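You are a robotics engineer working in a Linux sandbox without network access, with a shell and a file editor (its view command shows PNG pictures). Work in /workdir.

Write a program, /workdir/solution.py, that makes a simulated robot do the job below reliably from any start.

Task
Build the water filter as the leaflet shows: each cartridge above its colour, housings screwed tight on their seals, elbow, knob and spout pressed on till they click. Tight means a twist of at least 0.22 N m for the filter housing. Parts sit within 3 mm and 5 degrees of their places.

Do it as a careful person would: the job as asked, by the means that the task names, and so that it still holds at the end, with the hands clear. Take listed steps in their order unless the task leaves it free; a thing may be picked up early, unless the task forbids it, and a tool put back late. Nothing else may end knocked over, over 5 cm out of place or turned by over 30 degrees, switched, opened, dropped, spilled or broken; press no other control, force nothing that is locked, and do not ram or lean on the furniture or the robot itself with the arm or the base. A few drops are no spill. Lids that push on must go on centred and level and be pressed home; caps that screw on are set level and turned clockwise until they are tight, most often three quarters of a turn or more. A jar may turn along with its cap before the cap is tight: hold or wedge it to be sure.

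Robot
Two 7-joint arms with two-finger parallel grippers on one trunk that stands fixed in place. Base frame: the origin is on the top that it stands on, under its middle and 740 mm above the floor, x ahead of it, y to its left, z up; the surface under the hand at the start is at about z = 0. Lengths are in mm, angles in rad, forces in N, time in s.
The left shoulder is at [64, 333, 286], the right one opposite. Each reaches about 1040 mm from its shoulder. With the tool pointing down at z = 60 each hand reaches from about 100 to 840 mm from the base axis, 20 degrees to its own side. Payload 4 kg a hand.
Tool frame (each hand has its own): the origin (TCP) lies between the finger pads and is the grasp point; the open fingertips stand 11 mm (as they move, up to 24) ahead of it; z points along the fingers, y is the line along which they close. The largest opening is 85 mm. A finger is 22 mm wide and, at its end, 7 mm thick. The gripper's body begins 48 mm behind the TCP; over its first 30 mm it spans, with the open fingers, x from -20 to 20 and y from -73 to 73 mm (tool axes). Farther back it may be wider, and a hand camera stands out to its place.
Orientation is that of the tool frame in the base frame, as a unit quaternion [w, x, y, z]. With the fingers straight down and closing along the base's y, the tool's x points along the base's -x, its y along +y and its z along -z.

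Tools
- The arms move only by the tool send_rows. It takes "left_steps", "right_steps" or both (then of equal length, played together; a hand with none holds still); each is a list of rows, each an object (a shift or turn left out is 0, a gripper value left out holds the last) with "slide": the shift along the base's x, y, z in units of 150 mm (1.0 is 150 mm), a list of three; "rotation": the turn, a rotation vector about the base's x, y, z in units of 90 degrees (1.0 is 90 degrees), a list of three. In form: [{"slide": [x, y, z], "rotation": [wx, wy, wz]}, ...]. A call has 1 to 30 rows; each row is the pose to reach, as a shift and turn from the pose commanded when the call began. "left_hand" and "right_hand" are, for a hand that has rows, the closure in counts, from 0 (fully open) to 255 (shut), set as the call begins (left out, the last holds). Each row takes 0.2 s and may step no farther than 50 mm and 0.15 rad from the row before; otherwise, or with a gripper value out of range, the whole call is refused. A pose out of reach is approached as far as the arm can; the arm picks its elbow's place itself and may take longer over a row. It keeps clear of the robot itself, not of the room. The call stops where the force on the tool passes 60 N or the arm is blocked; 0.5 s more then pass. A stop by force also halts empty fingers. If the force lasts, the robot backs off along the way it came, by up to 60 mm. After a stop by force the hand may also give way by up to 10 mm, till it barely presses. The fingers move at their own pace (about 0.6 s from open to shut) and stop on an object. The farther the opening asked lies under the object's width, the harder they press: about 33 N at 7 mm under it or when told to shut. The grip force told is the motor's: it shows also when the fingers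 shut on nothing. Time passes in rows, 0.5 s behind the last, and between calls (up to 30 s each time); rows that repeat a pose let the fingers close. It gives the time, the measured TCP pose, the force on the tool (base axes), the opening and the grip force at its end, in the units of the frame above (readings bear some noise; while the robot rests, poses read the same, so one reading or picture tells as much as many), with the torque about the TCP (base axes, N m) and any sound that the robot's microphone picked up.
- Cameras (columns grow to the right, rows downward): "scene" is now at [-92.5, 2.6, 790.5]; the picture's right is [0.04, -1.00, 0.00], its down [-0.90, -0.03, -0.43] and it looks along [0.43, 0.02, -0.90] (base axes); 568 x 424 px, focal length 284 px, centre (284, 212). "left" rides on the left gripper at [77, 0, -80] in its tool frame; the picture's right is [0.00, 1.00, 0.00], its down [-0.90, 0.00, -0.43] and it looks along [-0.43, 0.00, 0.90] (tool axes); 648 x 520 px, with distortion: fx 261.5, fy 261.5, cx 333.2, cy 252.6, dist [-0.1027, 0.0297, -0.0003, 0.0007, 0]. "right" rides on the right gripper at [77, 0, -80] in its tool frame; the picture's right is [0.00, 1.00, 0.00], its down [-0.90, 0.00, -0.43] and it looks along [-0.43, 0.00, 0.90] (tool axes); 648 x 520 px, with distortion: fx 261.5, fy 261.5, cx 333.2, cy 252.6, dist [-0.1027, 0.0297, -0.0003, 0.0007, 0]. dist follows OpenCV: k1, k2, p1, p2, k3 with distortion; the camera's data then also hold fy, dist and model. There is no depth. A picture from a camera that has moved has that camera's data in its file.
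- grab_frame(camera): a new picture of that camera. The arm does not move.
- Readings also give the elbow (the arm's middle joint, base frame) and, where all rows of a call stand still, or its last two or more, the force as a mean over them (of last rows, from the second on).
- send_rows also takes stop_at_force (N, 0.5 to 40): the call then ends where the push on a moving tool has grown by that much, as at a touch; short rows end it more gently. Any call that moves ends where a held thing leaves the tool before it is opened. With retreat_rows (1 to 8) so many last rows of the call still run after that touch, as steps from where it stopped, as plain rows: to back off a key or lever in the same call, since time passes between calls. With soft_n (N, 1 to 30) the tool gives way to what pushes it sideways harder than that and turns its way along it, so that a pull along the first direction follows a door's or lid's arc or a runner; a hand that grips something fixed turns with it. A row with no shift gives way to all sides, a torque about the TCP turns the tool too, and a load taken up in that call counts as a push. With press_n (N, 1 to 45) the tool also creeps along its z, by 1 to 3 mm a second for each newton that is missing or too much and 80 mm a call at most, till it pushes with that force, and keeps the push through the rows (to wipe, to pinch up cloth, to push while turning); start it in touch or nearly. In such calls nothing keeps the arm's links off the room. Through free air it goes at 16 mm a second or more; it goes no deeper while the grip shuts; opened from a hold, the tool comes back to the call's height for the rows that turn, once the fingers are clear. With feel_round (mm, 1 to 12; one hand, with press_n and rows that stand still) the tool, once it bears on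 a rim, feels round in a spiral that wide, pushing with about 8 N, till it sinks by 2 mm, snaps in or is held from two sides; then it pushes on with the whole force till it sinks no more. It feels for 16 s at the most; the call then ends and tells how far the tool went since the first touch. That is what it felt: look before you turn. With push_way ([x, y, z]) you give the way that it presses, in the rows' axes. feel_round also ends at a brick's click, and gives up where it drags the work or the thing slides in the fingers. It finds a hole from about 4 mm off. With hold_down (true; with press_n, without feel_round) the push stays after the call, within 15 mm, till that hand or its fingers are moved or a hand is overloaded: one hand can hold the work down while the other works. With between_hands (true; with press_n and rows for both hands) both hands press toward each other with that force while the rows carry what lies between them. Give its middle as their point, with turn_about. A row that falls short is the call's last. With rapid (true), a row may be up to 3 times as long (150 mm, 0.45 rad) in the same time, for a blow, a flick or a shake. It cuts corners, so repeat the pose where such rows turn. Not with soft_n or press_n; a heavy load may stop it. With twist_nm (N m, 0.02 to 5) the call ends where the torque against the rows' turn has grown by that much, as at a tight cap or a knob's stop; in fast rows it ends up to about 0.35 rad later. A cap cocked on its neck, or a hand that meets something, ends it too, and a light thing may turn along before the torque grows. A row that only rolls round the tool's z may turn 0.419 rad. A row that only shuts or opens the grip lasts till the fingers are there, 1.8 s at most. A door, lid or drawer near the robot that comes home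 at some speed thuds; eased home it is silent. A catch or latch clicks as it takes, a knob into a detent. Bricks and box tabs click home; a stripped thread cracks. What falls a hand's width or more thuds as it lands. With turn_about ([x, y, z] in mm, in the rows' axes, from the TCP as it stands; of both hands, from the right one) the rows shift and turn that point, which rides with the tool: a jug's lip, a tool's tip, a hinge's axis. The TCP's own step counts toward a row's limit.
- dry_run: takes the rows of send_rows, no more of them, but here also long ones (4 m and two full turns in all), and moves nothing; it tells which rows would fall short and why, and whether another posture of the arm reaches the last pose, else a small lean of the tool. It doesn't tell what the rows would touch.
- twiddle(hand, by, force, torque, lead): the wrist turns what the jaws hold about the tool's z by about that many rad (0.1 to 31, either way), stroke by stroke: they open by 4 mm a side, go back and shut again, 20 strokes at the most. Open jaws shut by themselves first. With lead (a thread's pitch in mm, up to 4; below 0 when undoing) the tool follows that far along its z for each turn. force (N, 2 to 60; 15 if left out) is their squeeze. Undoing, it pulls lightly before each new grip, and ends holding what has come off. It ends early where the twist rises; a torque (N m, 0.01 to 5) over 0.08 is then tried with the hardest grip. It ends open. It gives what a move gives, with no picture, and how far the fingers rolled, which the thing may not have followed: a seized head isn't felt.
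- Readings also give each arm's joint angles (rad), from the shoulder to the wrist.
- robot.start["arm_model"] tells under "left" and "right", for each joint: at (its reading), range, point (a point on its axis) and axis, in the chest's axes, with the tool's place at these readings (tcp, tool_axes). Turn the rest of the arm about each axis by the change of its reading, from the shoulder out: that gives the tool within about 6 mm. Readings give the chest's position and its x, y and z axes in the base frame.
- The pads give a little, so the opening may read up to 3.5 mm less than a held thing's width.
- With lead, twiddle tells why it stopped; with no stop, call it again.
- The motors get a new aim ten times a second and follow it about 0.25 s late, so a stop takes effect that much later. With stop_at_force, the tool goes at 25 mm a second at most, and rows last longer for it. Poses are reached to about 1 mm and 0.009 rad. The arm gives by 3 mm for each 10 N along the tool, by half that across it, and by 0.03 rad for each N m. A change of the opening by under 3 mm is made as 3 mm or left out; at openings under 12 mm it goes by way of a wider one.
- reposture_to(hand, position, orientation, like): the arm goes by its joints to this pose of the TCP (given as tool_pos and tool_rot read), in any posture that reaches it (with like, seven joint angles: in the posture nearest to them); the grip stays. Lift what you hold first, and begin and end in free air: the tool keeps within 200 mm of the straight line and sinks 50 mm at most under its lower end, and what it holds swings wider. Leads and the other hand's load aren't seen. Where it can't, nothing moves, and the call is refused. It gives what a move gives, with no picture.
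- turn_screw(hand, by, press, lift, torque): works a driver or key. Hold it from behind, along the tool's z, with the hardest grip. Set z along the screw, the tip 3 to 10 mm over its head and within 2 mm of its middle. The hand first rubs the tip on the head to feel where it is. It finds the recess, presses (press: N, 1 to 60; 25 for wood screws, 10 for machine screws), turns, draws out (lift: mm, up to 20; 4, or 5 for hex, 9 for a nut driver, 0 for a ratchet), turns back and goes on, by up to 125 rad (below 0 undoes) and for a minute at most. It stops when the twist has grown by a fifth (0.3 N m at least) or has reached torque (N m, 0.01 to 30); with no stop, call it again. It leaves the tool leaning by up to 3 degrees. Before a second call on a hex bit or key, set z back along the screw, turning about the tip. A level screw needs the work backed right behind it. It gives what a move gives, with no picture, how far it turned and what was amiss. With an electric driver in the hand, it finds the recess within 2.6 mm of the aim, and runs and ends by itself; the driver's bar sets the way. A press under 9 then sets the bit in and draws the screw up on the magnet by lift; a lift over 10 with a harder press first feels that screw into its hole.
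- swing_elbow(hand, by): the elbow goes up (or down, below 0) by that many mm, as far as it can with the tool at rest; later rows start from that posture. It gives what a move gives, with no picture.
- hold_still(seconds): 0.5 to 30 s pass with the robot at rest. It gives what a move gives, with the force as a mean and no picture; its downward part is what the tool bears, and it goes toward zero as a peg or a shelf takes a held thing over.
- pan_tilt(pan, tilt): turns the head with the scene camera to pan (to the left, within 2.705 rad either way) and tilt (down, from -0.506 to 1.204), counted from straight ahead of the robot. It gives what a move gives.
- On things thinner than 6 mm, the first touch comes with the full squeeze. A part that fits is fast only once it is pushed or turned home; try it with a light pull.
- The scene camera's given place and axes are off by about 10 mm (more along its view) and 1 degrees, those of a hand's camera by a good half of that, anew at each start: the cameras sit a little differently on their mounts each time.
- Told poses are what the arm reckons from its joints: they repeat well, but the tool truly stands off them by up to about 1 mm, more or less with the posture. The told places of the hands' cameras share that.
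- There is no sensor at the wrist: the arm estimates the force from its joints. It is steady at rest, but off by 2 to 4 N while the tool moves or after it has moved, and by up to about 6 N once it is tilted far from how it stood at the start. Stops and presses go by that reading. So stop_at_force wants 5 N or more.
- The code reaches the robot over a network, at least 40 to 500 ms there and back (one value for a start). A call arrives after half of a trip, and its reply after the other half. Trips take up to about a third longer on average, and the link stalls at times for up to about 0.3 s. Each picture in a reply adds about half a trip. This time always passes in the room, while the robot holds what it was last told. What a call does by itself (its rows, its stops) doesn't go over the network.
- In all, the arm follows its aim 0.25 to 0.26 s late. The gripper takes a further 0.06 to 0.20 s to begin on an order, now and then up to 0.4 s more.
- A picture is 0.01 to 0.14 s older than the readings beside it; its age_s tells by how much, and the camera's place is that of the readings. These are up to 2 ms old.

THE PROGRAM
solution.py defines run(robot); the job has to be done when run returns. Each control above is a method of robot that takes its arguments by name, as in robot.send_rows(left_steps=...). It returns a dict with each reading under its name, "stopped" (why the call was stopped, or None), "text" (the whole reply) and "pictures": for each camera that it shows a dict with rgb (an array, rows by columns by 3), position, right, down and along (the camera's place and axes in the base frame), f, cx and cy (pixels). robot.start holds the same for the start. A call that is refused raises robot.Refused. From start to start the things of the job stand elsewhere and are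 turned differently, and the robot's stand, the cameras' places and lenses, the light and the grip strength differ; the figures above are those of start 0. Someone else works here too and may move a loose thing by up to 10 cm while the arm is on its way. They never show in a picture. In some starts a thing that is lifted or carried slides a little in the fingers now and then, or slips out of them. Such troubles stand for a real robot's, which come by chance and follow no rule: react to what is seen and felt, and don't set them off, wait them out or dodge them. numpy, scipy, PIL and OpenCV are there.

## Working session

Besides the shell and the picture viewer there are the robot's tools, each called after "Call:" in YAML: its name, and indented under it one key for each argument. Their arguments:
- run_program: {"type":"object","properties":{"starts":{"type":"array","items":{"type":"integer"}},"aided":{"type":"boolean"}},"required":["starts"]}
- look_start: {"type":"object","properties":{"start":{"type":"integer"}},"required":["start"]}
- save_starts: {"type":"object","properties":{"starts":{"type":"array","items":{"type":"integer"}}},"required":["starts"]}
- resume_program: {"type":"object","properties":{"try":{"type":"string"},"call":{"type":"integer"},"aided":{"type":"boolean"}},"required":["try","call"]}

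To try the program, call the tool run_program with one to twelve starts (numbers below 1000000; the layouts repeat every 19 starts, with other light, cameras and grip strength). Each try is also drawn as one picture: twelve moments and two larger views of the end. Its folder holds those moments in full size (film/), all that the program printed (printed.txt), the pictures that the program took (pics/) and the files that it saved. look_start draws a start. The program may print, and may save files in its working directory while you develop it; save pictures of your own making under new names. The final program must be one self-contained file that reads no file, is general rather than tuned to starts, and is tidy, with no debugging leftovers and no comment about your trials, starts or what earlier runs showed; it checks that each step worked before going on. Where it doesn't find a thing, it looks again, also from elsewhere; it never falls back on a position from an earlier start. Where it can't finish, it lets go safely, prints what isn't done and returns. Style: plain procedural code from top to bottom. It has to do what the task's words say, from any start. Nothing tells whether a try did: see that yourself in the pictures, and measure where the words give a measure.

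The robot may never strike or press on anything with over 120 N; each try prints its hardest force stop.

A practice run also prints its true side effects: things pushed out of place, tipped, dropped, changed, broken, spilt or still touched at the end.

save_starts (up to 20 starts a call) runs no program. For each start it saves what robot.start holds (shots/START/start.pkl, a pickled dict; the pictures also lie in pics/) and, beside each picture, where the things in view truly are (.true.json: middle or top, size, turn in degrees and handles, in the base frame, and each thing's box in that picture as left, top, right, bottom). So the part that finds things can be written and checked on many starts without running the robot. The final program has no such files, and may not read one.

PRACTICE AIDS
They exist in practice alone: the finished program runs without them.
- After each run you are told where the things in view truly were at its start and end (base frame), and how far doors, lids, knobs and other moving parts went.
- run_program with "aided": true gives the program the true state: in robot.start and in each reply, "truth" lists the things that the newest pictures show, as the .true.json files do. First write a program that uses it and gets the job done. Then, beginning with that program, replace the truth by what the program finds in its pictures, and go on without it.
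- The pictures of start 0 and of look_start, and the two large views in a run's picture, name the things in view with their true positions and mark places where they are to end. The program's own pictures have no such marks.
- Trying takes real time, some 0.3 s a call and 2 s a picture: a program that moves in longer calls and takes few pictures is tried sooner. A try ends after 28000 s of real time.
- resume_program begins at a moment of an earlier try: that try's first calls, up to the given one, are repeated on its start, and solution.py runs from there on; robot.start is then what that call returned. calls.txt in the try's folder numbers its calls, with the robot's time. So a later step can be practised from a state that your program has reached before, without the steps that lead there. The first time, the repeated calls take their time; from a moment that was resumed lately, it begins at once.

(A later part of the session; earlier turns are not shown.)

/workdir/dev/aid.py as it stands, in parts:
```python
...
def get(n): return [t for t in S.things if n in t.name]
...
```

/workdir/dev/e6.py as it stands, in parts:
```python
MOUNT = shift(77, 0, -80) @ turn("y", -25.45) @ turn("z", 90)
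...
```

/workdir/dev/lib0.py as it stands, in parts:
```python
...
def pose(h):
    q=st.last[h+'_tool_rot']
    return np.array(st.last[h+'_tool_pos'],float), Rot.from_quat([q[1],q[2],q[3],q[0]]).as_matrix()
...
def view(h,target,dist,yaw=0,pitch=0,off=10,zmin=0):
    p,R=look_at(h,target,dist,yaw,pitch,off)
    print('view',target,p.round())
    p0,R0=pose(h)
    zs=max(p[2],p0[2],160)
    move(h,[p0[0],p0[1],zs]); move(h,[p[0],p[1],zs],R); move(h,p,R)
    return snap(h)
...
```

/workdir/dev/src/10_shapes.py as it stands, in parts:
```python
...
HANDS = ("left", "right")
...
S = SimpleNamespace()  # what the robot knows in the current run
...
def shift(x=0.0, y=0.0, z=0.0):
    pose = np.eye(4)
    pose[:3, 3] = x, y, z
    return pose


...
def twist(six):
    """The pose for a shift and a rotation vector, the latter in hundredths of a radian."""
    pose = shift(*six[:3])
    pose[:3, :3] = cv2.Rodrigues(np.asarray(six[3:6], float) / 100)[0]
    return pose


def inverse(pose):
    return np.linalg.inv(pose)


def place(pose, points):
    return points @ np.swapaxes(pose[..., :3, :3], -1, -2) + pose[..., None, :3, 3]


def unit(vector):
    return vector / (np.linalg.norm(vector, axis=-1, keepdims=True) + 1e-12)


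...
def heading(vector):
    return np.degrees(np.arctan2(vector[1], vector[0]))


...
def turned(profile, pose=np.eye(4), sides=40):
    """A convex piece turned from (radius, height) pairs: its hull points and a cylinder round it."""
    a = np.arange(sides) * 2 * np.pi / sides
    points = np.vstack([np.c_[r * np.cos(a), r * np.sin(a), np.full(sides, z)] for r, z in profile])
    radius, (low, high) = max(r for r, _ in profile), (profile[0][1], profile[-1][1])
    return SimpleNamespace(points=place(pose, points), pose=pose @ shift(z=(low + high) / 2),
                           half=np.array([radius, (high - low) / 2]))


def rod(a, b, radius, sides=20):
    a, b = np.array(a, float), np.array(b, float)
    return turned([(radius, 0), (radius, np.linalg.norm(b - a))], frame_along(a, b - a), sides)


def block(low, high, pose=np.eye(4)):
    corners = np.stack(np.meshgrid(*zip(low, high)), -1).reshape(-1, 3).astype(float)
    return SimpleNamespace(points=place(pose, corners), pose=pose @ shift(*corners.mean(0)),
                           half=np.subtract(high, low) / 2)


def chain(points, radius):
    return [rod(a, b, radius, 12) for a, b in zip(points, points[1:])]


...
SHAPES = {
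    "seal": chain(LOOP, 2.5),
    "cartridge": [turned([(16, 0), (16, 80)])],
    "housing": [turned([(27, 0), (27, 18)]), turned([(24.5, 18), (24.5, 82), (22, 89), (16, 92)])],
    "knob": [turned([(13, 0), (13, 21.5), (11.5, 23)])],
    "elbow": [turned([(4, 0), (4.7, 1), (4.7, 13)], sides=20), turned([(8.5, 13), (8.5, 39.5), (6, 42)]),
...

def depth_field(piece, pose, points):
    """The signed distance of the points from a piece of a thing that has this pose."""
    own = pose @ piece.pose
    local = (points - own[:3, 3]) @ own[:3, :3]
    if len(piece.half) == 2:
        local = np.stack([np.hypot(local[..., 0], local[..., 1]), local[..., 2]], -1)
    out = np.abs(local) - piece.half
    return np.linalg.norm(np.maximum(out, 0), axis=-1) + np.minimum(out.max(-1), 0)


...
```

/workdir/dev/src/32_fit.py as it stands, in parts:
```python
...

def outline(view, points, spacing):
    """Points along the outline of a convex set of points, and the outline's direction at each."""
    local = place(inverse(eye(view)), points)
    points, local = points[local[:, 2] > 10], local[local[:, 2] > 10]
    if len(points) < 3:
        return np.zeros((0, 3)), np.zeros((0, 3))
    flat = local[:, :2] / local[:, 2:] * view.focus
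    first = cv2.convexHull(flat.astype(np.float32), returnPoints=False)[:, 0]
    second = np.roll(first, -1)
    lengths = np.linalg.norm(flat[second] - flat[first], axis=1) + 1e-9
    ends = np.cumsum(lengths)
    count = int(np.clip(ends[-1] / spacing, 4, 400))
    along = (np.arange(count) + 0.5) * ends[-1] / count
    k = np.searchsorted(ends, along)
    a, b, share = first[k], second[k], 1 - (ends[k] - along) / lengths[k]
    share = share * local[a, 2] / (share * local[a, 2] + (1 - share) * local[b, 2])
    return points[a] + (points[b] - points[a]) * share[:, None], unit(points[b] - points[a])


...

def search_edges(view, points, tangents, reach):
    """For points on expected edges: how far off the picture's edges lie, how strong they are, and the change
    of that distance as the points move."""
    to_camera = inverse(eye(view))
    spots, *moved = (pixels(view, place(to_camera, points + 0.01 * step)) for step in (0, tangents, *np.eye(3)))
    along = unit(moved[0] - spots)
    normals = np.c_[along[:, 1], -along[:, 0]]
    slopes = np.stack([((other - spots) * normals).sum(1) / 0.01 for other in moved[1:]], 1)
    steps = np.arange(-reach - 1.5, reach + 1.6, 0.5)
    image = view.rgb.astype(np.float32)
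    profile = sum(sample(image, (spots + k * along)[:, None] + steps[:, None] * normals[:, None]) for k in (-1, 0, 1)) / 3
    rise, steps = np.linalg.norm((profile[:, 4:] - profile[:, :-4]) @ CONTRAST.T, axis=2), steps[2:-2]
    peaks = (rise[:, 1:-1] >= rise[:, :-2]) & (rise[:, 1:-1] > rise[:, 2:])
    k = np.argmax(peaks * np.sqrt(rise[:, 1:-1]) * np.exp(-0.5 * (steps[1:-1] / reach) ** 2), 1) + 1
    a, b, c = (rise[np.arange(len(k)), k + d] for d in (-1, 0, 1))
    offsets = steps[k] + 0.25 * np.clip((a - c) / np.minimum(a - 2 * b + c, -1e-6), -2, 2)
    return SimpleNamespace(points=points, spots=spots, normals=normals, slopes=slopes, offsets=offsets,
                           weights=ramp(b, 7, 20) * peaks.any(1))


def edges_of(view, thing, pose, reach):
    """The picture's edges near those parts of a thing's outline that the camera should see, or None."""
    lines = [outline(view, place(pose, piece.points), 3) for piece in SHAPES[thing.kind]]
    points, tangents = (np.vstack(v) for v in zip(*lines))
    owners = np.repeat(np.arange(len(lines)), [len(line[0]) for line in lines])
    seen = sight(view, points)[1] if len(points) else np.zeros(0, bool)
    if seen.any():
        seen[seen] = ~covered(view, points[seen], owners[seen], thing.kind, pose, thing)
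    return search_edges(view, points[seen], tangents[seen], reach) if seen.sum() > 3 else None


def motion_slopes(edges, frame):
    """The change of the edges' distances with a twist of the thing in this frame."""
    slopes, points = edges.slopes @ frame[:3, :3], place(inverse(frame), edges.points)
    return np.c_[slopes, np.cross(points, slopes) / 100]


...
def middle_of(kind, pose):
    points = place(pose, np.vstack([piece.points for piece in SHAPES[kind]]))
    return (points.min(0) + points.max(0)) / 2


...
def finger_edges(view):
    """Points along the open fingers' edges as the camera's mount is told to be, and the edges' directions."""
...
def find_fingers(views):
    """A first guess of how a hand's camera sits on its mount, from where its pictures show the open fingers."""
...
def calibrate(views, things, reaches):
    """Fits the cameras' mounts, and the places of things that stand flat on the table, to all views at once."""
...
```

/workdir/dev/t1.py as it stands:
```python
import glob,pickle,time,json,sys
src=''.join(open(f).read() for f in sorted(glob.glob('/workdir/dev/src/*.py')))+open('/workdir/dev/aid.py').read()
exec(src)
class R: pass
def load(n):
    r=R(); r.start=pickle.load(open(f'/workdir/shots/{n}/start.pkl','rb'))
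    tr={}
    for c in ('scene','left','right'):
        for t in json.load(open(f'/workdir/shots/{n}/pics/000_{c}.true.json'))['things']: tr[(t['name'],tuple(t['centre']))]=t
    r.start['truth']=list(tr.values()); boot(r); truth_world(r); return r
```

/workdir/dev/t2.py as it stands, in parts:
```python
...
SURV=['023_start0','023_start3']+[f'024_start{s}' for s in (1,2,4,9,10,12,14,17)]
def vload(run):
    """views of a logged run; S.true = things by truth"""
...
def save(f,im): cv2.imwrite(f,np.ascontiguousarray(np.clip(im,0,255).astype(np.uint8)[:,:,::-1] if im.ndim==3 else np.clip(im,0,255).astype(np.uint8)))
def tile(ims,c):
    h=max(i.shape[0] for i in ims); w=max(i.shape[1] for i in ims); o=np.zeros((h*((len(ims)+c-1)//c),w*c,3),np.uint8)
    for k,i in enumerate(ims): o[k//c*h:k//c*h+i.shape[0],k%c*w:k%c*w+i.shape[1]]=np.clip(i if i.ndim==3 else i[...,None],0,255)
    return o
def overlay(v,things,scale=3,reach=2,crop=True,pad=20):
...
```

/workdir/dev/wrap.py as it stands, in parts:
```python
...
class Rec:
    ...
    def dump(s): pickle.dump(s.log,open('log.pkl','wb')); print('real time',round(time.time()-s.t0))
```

View /tmp/a.png

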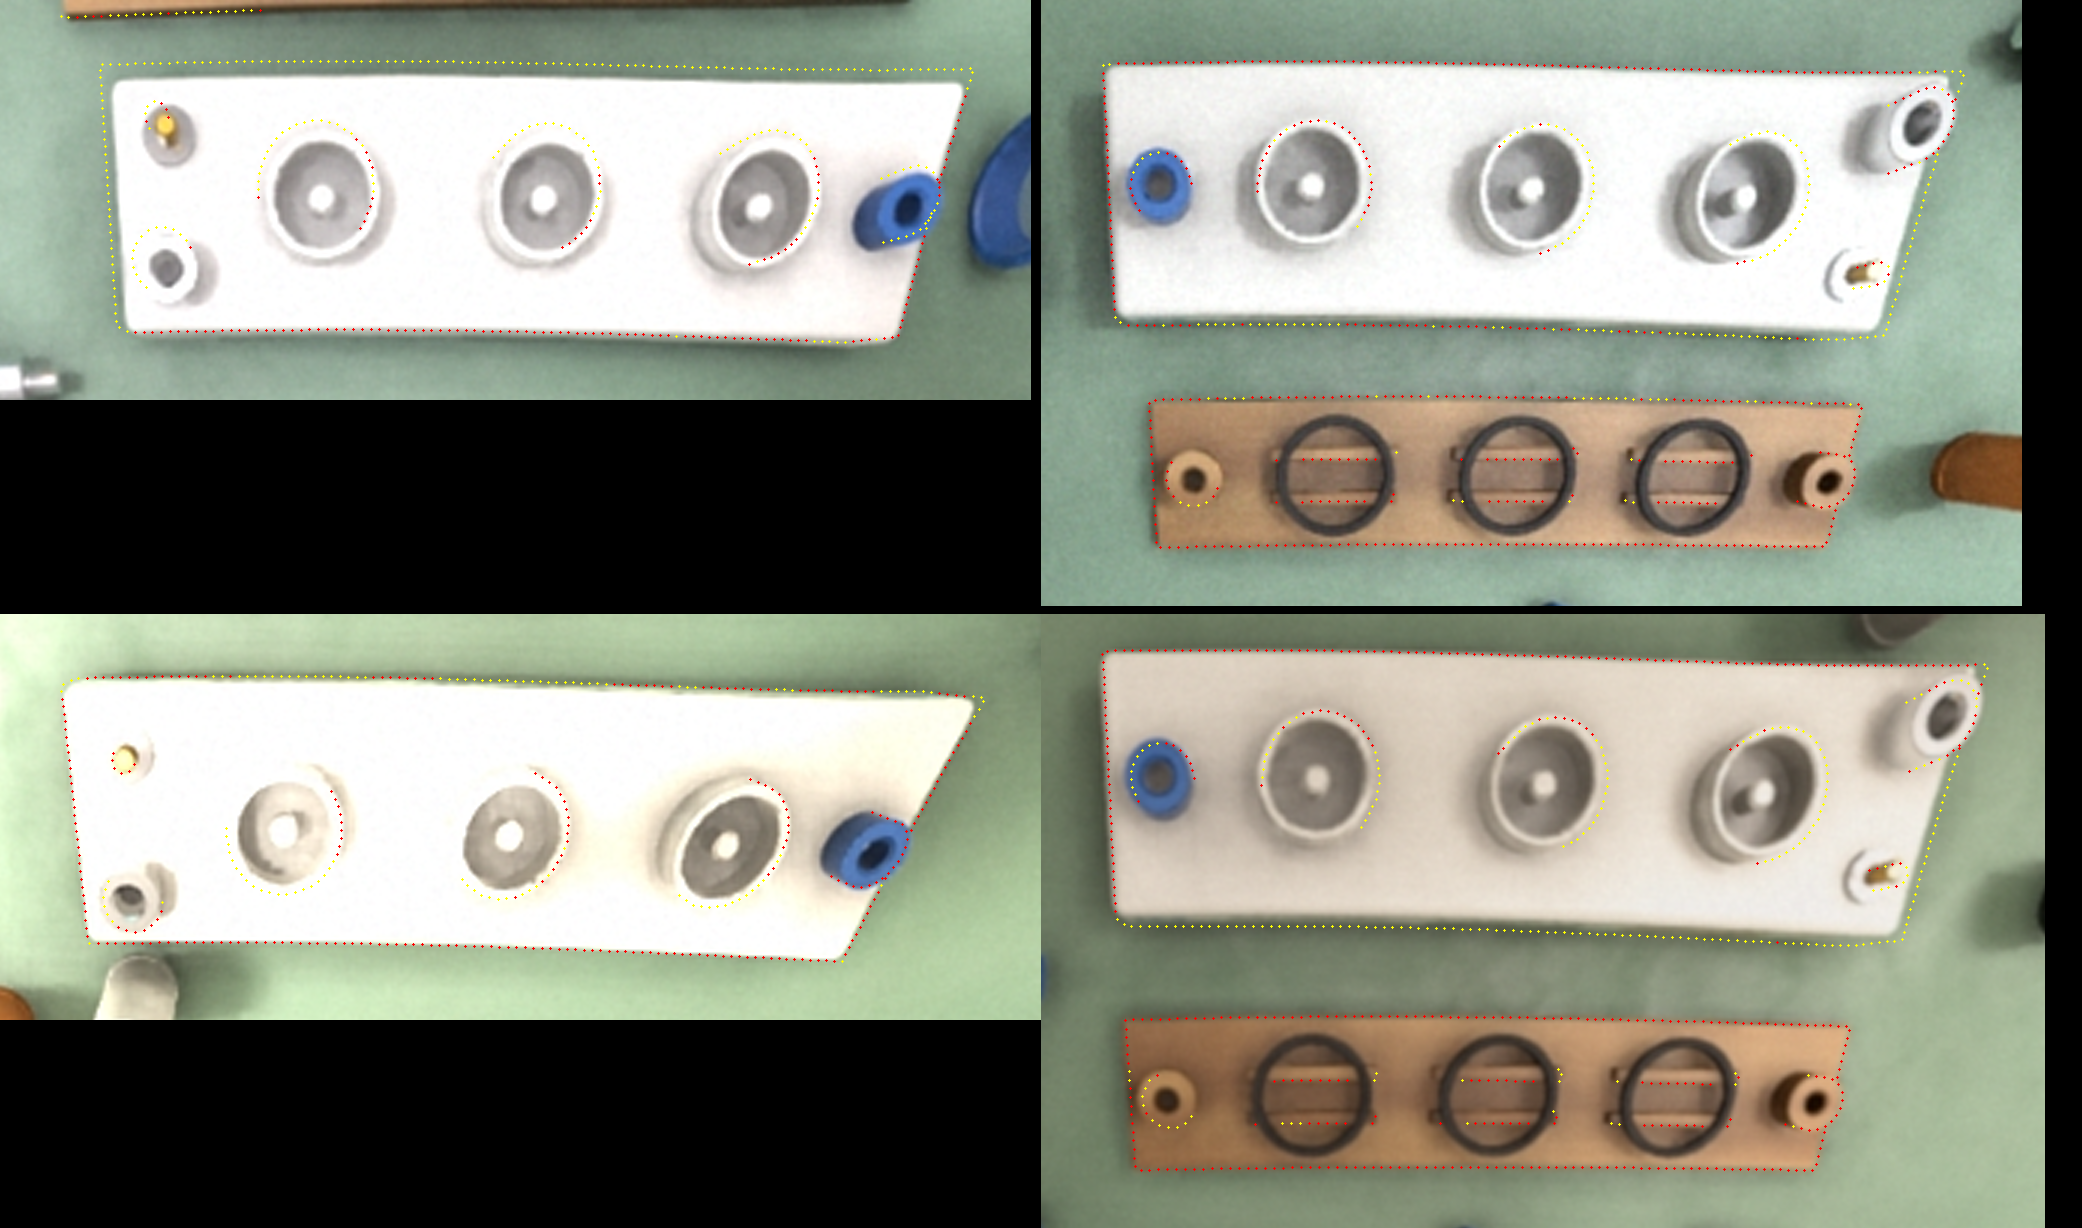

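```bash
cd /workdir; python3 - <<'E'
from PIL import Image
a=Image.open('runs/023_start0/pics/028_right.png').crop((215,110,555,215)).rotate(180).resize((1700,525),Image.BICUBIC)
b=Image.open('runs/018_start0/pics/227_right.png'); import glob
c=Image.open('runs/018_start0/pics/262_right.png').crop((100,0,560,330)).resize((850,610),Image.BICUBIC)
d=Image.open('runs/018_start0/pics/227_right.png').crop((100,0,560,330)).resize((850,610),Image.BICUBIC)
W=Image.new('RGB',(1700,1135)); W.paste(a,(0,0)); W.paste(c,(0,525)); W.paste(d,(850,525)); W.save('/tmp/a.png')
E
```

```text
(no output)
```

View /tmp/a.png

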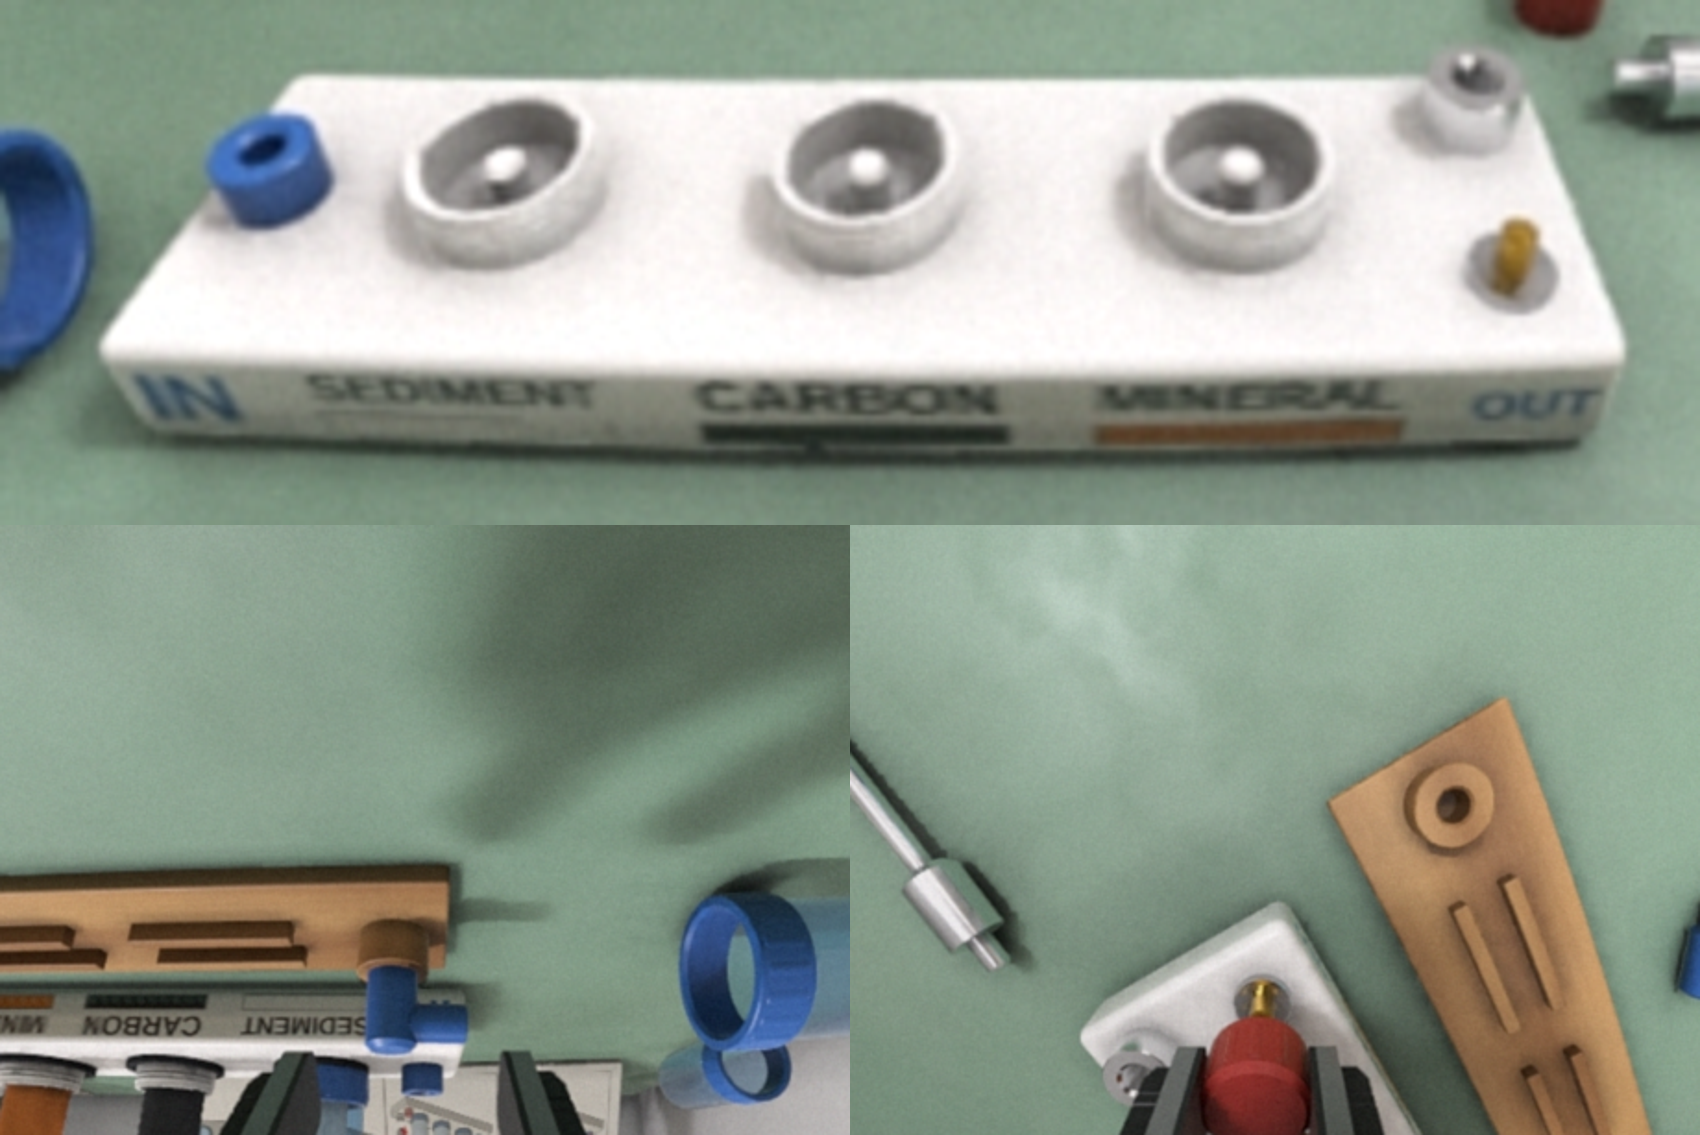

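```bash
cd /workdir; python3 - <<'E'
s=open('dev/src/32_fit.py').read()
old=s[s.index('def outline('):s.index('def search_edges')]
new='''def outline(view, piece, pose):
    """Points along the outline of a convex piece, and the outline's direction at each."""
    points = place(pose, piece.points)
    local = place(inverse(eye(view)), points[:, :3])
    points, local = points[local[:, 2] > 10], local[local[:, 2] > 10]
    if len(points) < 3:
        return points[:0], points[:0]
    flat = local[:, :2] / local[:, 2:] * view.focus
    first = cv2.convexHull(flat.astype(np.float32), returnPoints=False)[:, 0]
    second = np.roll(first, -1)
    lengths = np.linalg.norm(flat[second] - flat[first], axis=1) + 1e-9
    ends = np.cumsum(lengths)
    count = int(np.clip(ends[-1] / 3, 4, 400))
    along = (np.arange(count) + 0.5) * ends[-1] / count
    k = np.searchsorted(ends, along)
    a, b, share = first[k], second[k], 1 - (ends[k] - along) / lengths[k]
    share = share * local[a, 2] / (share * local[a, 2] + (1 - share) * local[b, 2])
    tangents = unit(points[b] - points[a])
    keep = np.abs(tangents @ (pose @ piece.pose)[:3, 2]) >= (0.9 if piece.link else 0)
    piece.dev = a[keep], b[keep], share[keep]
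    return (points[a] + (points[b] - points[a]) * share[:, None])[keep], tangents[keep]


def covered(view, points, owners, kind, pose, skip):
    """Which points on a thing are hidden from the camera by its other pieces or by other things."""
    hidden = np.zeros(len(points), bool)
    rays = unit(eye(view)[:3, 3] - points)
    others = [(other.kind, other.pose) for other in S.things if other is not skip and other.pose is not None]
    for number, (other, at) in enumerate([(kind, pose)] + others):
        for index, piece in enumerate(SHAPES[other]):
            middle, size = (at @ piece.pose)[:3, 3], np.linalg.norm(piece.half)
            nearest = ((middle - points) * rays).sum(1)
            test = (np.linalg.norm(points + rays * np.maximum(nearest, 0)[:, None] - middle, axis=1) < size + 1) & ~hidden
            test &= (owners != index) | (number > 0)
            if test.any():
                steps = np.maximum(nearest[test, None] + np.linspace(-size, size, 16 if size < 60 else 90), 2)
                depth = depth_field(piece, at, points[test, None] + rays[test, None] * steps[..., None])
                hidden[test] = depth.min(1) < (0.3 if number else -0.2)
    return hidden


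'''
s=s.replace(old,new)
s=s.replace("lines = [outline(view, place(pose, piece.points), 3) for piece in SHAPES[thing.kind]]","lines = [outline(view, piece, pose) for piece in SHAPES[thing.kind] + RIMS.get(thing.kind, [])]")
s=s.replace("    return search_edges(view, points[seen], tangents[seen], reach) if","    S.dev_seen = seen\n    return search_edges(view, points[seen], tangents[seen], reach) if")
open('dev/src/32_fit.py','w').write(s)
s=open('dev/src/10_shapes.py').read()
s=s.replace("half=np.array([radius, (high - low) / 2]))","half=np.array([radius, (high - low) / 2]), link=False)")
s=s.replace('''def block(low, high, pose=np.eye(4)):
    corners = np.stack(np.meshgrid(*zip(low, high)), -1).reshape(-1, 3).astype(float)
    return SimpleNamespace(points=place(pose, corners), pose=pose @ shift(*corners.mean(0)),
                           half=np.subtract(high, low) / 2)


def chain(points, radius):
    return [rod(a, b, radius, 12) for a, b in zip(points, points[1:])]
''','''def rim(x, y, z, radius):
    return turned([(radius, 0)], shift(x, y, z))


def block(low, high, pose=np.eye(4), rounded=0.0):
    corners = np.stack(np.meshgrid(*zip(low, high)), -1).reshape(-1, 3).astype(float)
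    middle = corners.mean(0)
    if rounded:
        ball = unit(np.stack(np.meshgrid(*[(0, 1, 2.4)] * 3), -1).reshape(-1, 3)[1:])
        corners = np.vstack([corner + np.sign(corner - middle) * (ball - 1) * rounded for corner in corners])
    return SimpleNamespace(points=place(pose, corners), pose=pose @ shift(*middle), half=np.subtract(high, low) / 2, link=False)


def chain(points, radius):
    """Rods from point to point, whose ends show no edges."""
    links = [rod(a, b, radius, 16) for a, b in zip(points, points[1:])]
    for link in links:
        link.link = True
    return links
''')
s=s.replace('''

def depth_field''','''RIMS = {}


def depth_field''')
open('dev/src/10_shapes.py','w').write(s)
E
cat > dev/sf.py <<'E'
# shape fitting (dev): joint GN over shape params, finger edges, mounts, poses
exec(open('/workdir/dev/t2.py').read())
def shape_fit(RUNS,G,build,kinds,free,reaches,fingers=False,mounts=True,spreads=None,prior=3.):
    global FINGER_EDGES
    G0=dict(G); F0=FINGER_EDGES.copy()
    for reach in reaches:
        D={}
        def allp(): return {k:[p.points.copy() for p in SHAPES[k]+RIMS.get(k,[])] for k in kinds}
        dP=[]
        for f in free: build({**G,f:G[f]+.01}); dP.append(allp())
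        build(G); P=allp()
        dP={k:[np.stack([(d[k][i]-P[k][i])/.01 for d in dP],1) for i in range(len(P[k]))] for k in kinds}
        nf=FINGER_EDGES.size; ng=len(free)+nf; H=np.zeros((ng,ng)); g=np.zeros(ng); back_=[]; allr=[]
        for R_ in RUNS:
            S.mounts=R_.mounts; S.things=R_.things; T=[t for t in R_.things if t.kind in kinds]; n=12+6*len(T)
            J=[];o=[];w=[]
            for v in R_.V:
                ci=HANDS.index(v.camera)
                for k,t in enumerate(T):
                    e=edges_of(v,t,t.pose,reach)
                    if not e: continue
                    seen=S.dev_seen; pcs=SHAPES[t.kind]+RIMS.get(t.kind,[])
                    if (place(inverse(eye(v))@t.pose,np.vstack([p.points for p in pcs]))[:,2]<=10).any(): continue
                    d=np.vstack([dP[t.kind][i][p.dev[0]]*(1-p.dev[2][:,None,None])+dP[t.kind][i][p.dev[1]]*p.dev[2][:,None,None] for i,p in enumerate(pcs)])[seen]
                    r=np.zeros((len(d),ng+n)); r[:,:len(free)]=np.einsum('nfk,nk->nf',d,e.slopes@t.pose[:3,:3])
                    r[:,ng+6*ci:ng+6*ci+6]=-motion_slopes(e,eye(v)); r[:,ng+12+6*k:ng+18+6*k]=motion_slopes(e,shift(*middle_of(t.kind,t.pose)))
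                    J.append(r);o.append(e.offsets);w.append(e.weights); allr.append((t.kind,e.offsets[e.weights>.5]))
                if fingers:
                    p0,t0=finger_edges(v); e=search_edges(v,p0,t0,reach); tool=v.told@inverse(MOUNT)
                    lines=[(i,s) for s in (1,-1) for i in range(len(FINGER_EDGES))]; r=np.zeros((len(p0),ng+n)); j=0
                    for i,s in lines:
                        Ln=np.linalg.norm(FINGER_EDGES[i,1]-FINGER_EDGES[i,0]); lam=np.arange(.7,Ln,1.4)/Ln; lam=lam if s>0 else 1-lam
                        sl=(e.slopes[j:j+len(lam)]@tool[:3,:3])*[1,s,1]; c=len(free)+6*i
                        r[j:j+len(lam),c:c+3]=sl*(1-lam[:,None]); r[j:j+len(lam),c+3:c+6]=sl*lam[:,None]; j+=len(lam)
                    r[:,ng+6*ci:ng+6*ci+6]=-motion_slopes(e,eye(v))
                    J.append(r);o.append(e.offsets);w.append(e.weights*.3*(e.spots[:,1]<515)); allr.append(('fing',e.offsets[w[-1]>.15]))
            J=np.vstack(J);o=np.concatenate(o);w=np.concatenate(w)/(1+(o/(.4+reach/2))**2)**2
            A=J.T@(J*w[:,None]); b=J.T@(o*w)
            sp=np.r_[np.tile([8,8,8,1.5,1.5,1.5] if mounts else [1e-3]*6,2),np.concatenate([spreads(t) for t in T])]
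            A[ng:,ng:]+=np.diag(1/sp**2); b[ng:ng+12]-=np.r_[R_.mounts['left'],R_.mounts['right']]/sp[:12]**2*mounts
            K=np.linalg.inv(A[ng:,ng:]); H+=A[:ng,:ng]-A[:ng,ng:]@K@A[ng:,:ng]; g+=b[:ng]-A[:ng,ng:]@K@b[ng:]
            back_.append((R_,T,K,A[ng:,:ng],b[ng:]))
        pw=np.r_[np.full(len(free),1/prior**2),np.full(nf,2. if fingers is True else 1e6)]
        d=np.linalg.solve(H+np.diag(pw),g-pw*np.r_[[G[f]-G0[f] for f in free],(FINGER_EDGES-F0).ravel()])
        for f,x in zip(free,d): G[f]+=x
        FINGER_EDGES=FINGER_EDGES+d[len(free):].reshape(FINGER_EDGES.shape)
        for R_,T,K,B,b in back_:
            x=(K@(b-B@d)).reshape(-1,6)
            for h,m in zip(HANDS,x): R_.mounts[h]=R_.mounts[h]+m
            for t,m in zip(T,x[2:]): f=shift(*middle_of(t.kind,t.pose)); t.pose=f@twist(m)@inverse(f)@t.pose
        build(G)
        print(reach,{k:round(float(np.median(abs(np.concatenate([r for kk,r in allr if kk==k])))),3) for k in {k for k,_ in allr}},{f:round(float(G[f]),1) for f in free},flush=True)
def runs_of(names):
    out=[]
    for run in names:
        V=vload(run); V=[v for v in V[3:] if v.camera in HANDS]
        for h in HANDS: find_fingers([v for v in V if v.camera==h])
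        calibrate(V,[],(5,3,2))
        for t in S.true: t.true=t.pose.copy()
        out.append(SimpleNamespace(name=run,V=V,mounts=S.mounts,things=S.true,raw=S.raw))
    return out
E
cat > /tmp/h.py <<'E'
exec(open('/workdir/dev/sf.py').read())
G=dict(hx=45,hy=165,top=34,bot=2,rho=4,nr=21,nt=50,ni=18,ny=85,pr=4.5,pz=48,ex=0,ey=143,er=11.4,ez=50,eh=5,sx=24,sy=-143,sr=11.4,sz=50,sh=5,kx=-24,ky=-143,kr=4,kz=50,
  bx=34,by=170,bz=6,ty=150,tr=12,tz=24,th=5,rx=9.5,rw=2.5,rl=28,rz=16,ry=85)
def build(g):
    g=SimpleNamespace(**g); N=(g.ny,0,-g.ny)
    SHAPES['base']=[block((-g.hx,-g.hy,g.bot),(g.hx,g.hy,g.top),rounded=g.rho),*[turned([(g.nr,34),(g.nr,g.nt)],shift(0,y)) for y in N],
        turned([(g.er,34),(g.er,g.ez)],shift(g.ex,g.ey)),turned([(g.sr,34),(g.sr,g.sz)],shift(g.sx,g.sy)),turned([(g.kr,37),(g.kr,g.kz)],shift(g.kx,g.ky))]
    RIMS['base']=[rim(0,y,g.nt,g.ni) for y in N]+[rim(g.ex,g.ey,g.ez,g.eh),rim(g.sx,g.sy,g.sz,g.sh)]
    SHAPES['board']=[block((-g.bx,-g.by,0),(g.bx,g.by,g.bz)),*[turned([(g.tr,g.bz),(g.tr,g.tz)],shift(0,y)) for y in (g.ty,-g.ty)],
        *[block((x-g.rw,y-g.rl,g.bz),(x+g.rw,y+g.rl,g.rz)) for x in (-g.rx,g.rx) for y in (g.ry,0,-g.ry)]]
    RIMS['board']=[rim(0,y,g.tz,g.th) for y in (g.ty,-g.ty)]
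RUNS=runs_of(SURV); build(G)
for r in RUNS:
    seen=set(); r.things=[t for t in r.things if not (t.kind in('base','board') and (t.kind in seen or seen.add(t.kind)))]
sp=lambda t:[5,5,1e-3,1e-3,1e-3,5]
shape_fit(RUNS,G,build,('base','board'),['hx','hy','rho','bx','by'],(5,4,3),'fixed',True,sp)
shape_fit(RUNS,G,build,('base','board'),[k for k in G if k not in('pr','pz','top','nt')],(3,3,2,2,2),True,True,sp)
print(FINGER_EDGES.reshape(-1,6))
for r in RUNS: print(r.name,[( (t.pose-t.true)[:2,3],round(heading(t.pose[:3,0])-heading(t.true[:3,0]),2)) for t in r.things if t.kind in('base','board')],r.mounts['left'],r.mounts['right'])
pickle.dump((G,FINGER_EDGES,{r.name:r.mounts for r in RUNS}),open('/tmp/sf1.pkl','wb'))
ims=[]
for r in (RUNS[0],RUNS[8]):
    S.mounts=r.mounts; S.things=r.things; ims+=[overlay(r.V[i],[t for t in r.things if t.kind in('base','board')]) for i in (3,8)]
save('/tmp/a.png',tile(ims,2))
E
time python3 /tmp/h.py
```

```text
5 {'base': 1.581, 'board': 1.772, 'fing': 0.2} {'hx': 44.5, 'hy': 164.3, 'rho': 3.2, 'bx': 33.4, 'by': 169.5}
4 {'base': 1.252, 'board': 1.198, 'fing': 0.331} {'hx': 44.0, 'hy': 164.1, 'rho': 2.9, 'bx': 33.2, 'by': 169.3}
3 {'base': 0.936, 'board': 0.777, 'fing': 0.372} {'hx': 43.7, 'hy': 164.1, 'rho': 3.0, 'bx': 33.2, 'by': 169.3}
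3 {'base': 0.825, 'board': 0.654, 'fing': 0.39} {'hx': 43.7, 'hy': 164.1, 'bot': 2.5, 'rho': 2.2, 'nr': 20.7, 'ni': 17.9, 'ny': 85.0, 'ex': 0.0, 'ey': 143.0, 'er': 11.5, 'ez': 49.8, 'eh': 5.4, 'sx': 23.9, 'sy': -143.7, 'sr': 11.4, 'sz': 50.5, 'sh': 5.5, 'kx': -24.0, 'ky': -143.2, 'kr': 3.6, 'kz': 50.6, 'bx': 33.1, 'by': 169.0, 'bz': 7.9, 'ty': 150.0, 'tr': 12.3, 'tz': 24.2, 'th': 5.2, 'rx': 9.9, 'rw': 2.3, 'rl': 28.2, 'rz': 16.9, 'ry': 84.9}
3 {'base': 0.653, 'board': 0.557, 'fing': 0.277} {'hx': 43.7, 'hy': 164.0, 'bot': 3.2, 'rho': 1.4, 'nr': 20.5, 'ni': 17.9, 'ny': 84.9, 'ex': 0.0, 'ey': 143.0, 'er': 11.6, 'ez': 50.0, 'eh': 5.6, 'sx': 23.9, 'sy': -144.4, 'sr': 11.5, 'sz': 50.7, 'sh': 6.0, 'kx': -24.0, 'ky': -143.2, 'kr': 3.4, 'kz': 50.6, 'bx': 33.0, 'by': 168.9, 'bz': 9.1, 'ty': 149.9, 'tr': 12.5, 'tz': 24.5, 'th': 5.3, 'rx': 10.0, 'rw': 2.3, 'rl': 28.5, 'rz': 17.4, 'ry': 84.9}
2 {'base': 0.512, 'board': 0.452, 'fing': 0.238} {'hx': 43.7, 'hy': 164.0, 'bot': 3.3, 'rho': 1.2, 'nr': 20.7, 'ni': 17.9, 'ny': 84.9, 'ex': 0.0, 'ey': 143.0, 'er': 11.6, 'ez': 50.1, 'eh': 5.6, 'sx': 23.9, 'sy': -144.7, 'sr': 11.6, 'sz': 50.6, 'sh': 6.2, 'kx': -24.0, 'ky': -143.2, 'kr': 3.4, 'kz': 50.1, 'bx': 33.1, 'by': 168.9, 'bz': 9.4, 'ty': 149.9, 'tr': 12.7, 'tz': 24.5, 'th': 5.4, 'rx': 10.1, 'rw': 2.3, 'rl': 28.7, 'rz': 17.5, 'ry': 84.8}
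2 {'base': 0.466, 'board': 0.405, 'fing': 0.227} {'hx': 43.8, 'hy': 164.0, 'bot': 3.4, 'rho': 1.2, 'nr': 20.8, 'ni': 17.9, 'ny': 84.9, 'ex': 0.0, 'ey': 143.0, 'er': 11.6, 'ez': 50.1, 'eh': 5.6, 'sx': 23.9, 'sy': -144.9, 'sr': 11.7, 'sz': 50.6, 'sh': 6.4, 'kx': -24.0, 'ky': -143.1, 'kr': 3.4, 'kz': 50.0, 'bx': 33.2, 'by': 169.0, 'bz': 9.3, 'ty': 150.0, 'tr': 12.7, 'tz': 24.5, 'th': 5.4, 'rx': 10.1, 'rw': 2.3, 'rl': 29.0, 'rz': 17.5, 'ry': 84.8}
2 {'base': 0.431, 'board': 0.384, 'fing': 0.223} {'hx': 43.9, 'hy': 164.1, 'bot': 3.4, 'rho': 1.4, 'nr': 21.0, 'ni': 17.9, 'ny': 84.9, 'ex': 0.0, 'ey': 143.0, 'er': 11.6, 'ez': 50.1, 'eh': 5.6, 'sx': 23.9, 'sy': -144.9, 'sr': 11.7, 'sz': 50.6, 'sh': 6.4, 'kx': -24.0, 'ky': -143.1, 'kr': 3.4, 'kz': 50.0, 'bx': 33.3, 'by': 169.1, 'bz': 9.2, 'ty': 150.0, 'tr': 12.7, 'tz': 24.5, 'th': 5.4, 'rx': 10.1, 'rw': 2.2, 'rl': 29.3, 'rz': 17.4, 'ry': 84.7}
[[  8.87  42.82   9.23   8.87  49.07   9.32]
 [ -7.51  42.88  10.88   9.58  43.07  10.87]
 [-11.53  42.77 -25.1  -11.41  42.84   9.7 ]
 [ 10.24  49.03   8.88  10.53  49.4    2.71]
 [  6.27  56.33  -9.89   6.13  56.51 -22.99]
 [  8.06  60.6  -33.08   8.48  65.33 -35.24]
 [ 14.72  19.08 -61.7   15.46  29.13 -49.98]
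 [  9.01   8.92 -48.77   8.55  18.4  -48.52]
 [ 11.59  72.11 -45.07  13.96  75.02 -60.93]]
023_start0 [(array([-0.23,  0.46]), np.float64(0.14)), (array([-0.56,  0.67]), np.float64(-0.14))] [-0.46 -2.   -7.51  1.49 -0.43 -0.4 ] [5.9  5.52 1.34 1.23 0.07 0.27]
023_start3 [(array([-0.09,  0.18]), np.float64(0.04)), (array([-0.07,  0.3 ]), np.float64(0.39))] [-1.72 -6.84  7.91 -0.06  0.45  0.29] [ 8.8   6.01 -3.36  0.3   0.44  0.1 ]
024_start1 [(array([-0.29,  0.15]), np.float64(0.01)), (array([-0.52,  0.24]), np.float64(0.4))] [-3.    7.35  4.78  0.41 -0.12 -0.87] [ 4.6   1.93 -7.76 -0.46  0.09 -0.53]
024_start2 [(array([-0.47, -0.3 ]), np.float64(-0.08)), (array([-1.08, -0.7 ]), np.float64(-0.02))] [ 6.4  -0.47  5.06  0.07 -0.7  -0.46] [-0.53  2.23 -4.81 -0.87 -0.23  0.52]
024_start4 [(array([-0.59, -0.05]), np.float64(-0.0)), (array([-0.45, -0.01]), np.float64(0.43))] [-1.   -3.21 -4.24 -1.11  0.49  0.08] [ 4.26  1.32 -3.12  0.49  0.52 -1.18]
024_start9 [(array([-0.05,  0.77]), np.float64(-0.04)), (array([0.08, 0.88]), np.float64(-0.33))] [ 0.69 -1.61  1.5  -0.67 -0.08 -0.36] [-0.21  5.92 -3.8   0.52 -0.16  0.13]
024_start10 [(array([-0.6 ,  0.56]), np.float64(0.02)), (array([-0.77,  0.41]), np.float64(0.01))] [ 0.84  5.11  6.12 -0.02  1.29  1.19] [ 0.27  0.5  -0.63 -0.27 -1.62 -0.37]
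024_start12 [(array([-0.08,  0.23]), np.float64(0.1)), (array([-0.52, -0.3 ]), np.float64(0.16))] [-1.95 -1.95 -1.1   0.27  0.41 -0.8 ] [-0.87 -1.01 -1.58 -0.86  0.79 -0.67]
024_start14 [(array([ 0.06, -0.24]), np.float64(0.04)), (array([ 0.64, -1.13]), np.float64(-0.14))] [ 1.23 -1.52  2.15  0.21  0.51 -0.12] [  2.03   4.97 -12.35  -0.52  -0.02   0.09]
024_start17 [(array([1.03, 0.39]), np.float64(-0.11)), (array([0.2 , 0.32]), np.float64(-0.54))] [ 2.42  3.94  7.22 -0.16 -0.44 -0.67] [ 4.87 -0.55 10.95 -0.97 -0.19  0.06]
real	2m31.185s
user	2m21.895s
sys	0m11.329s
```

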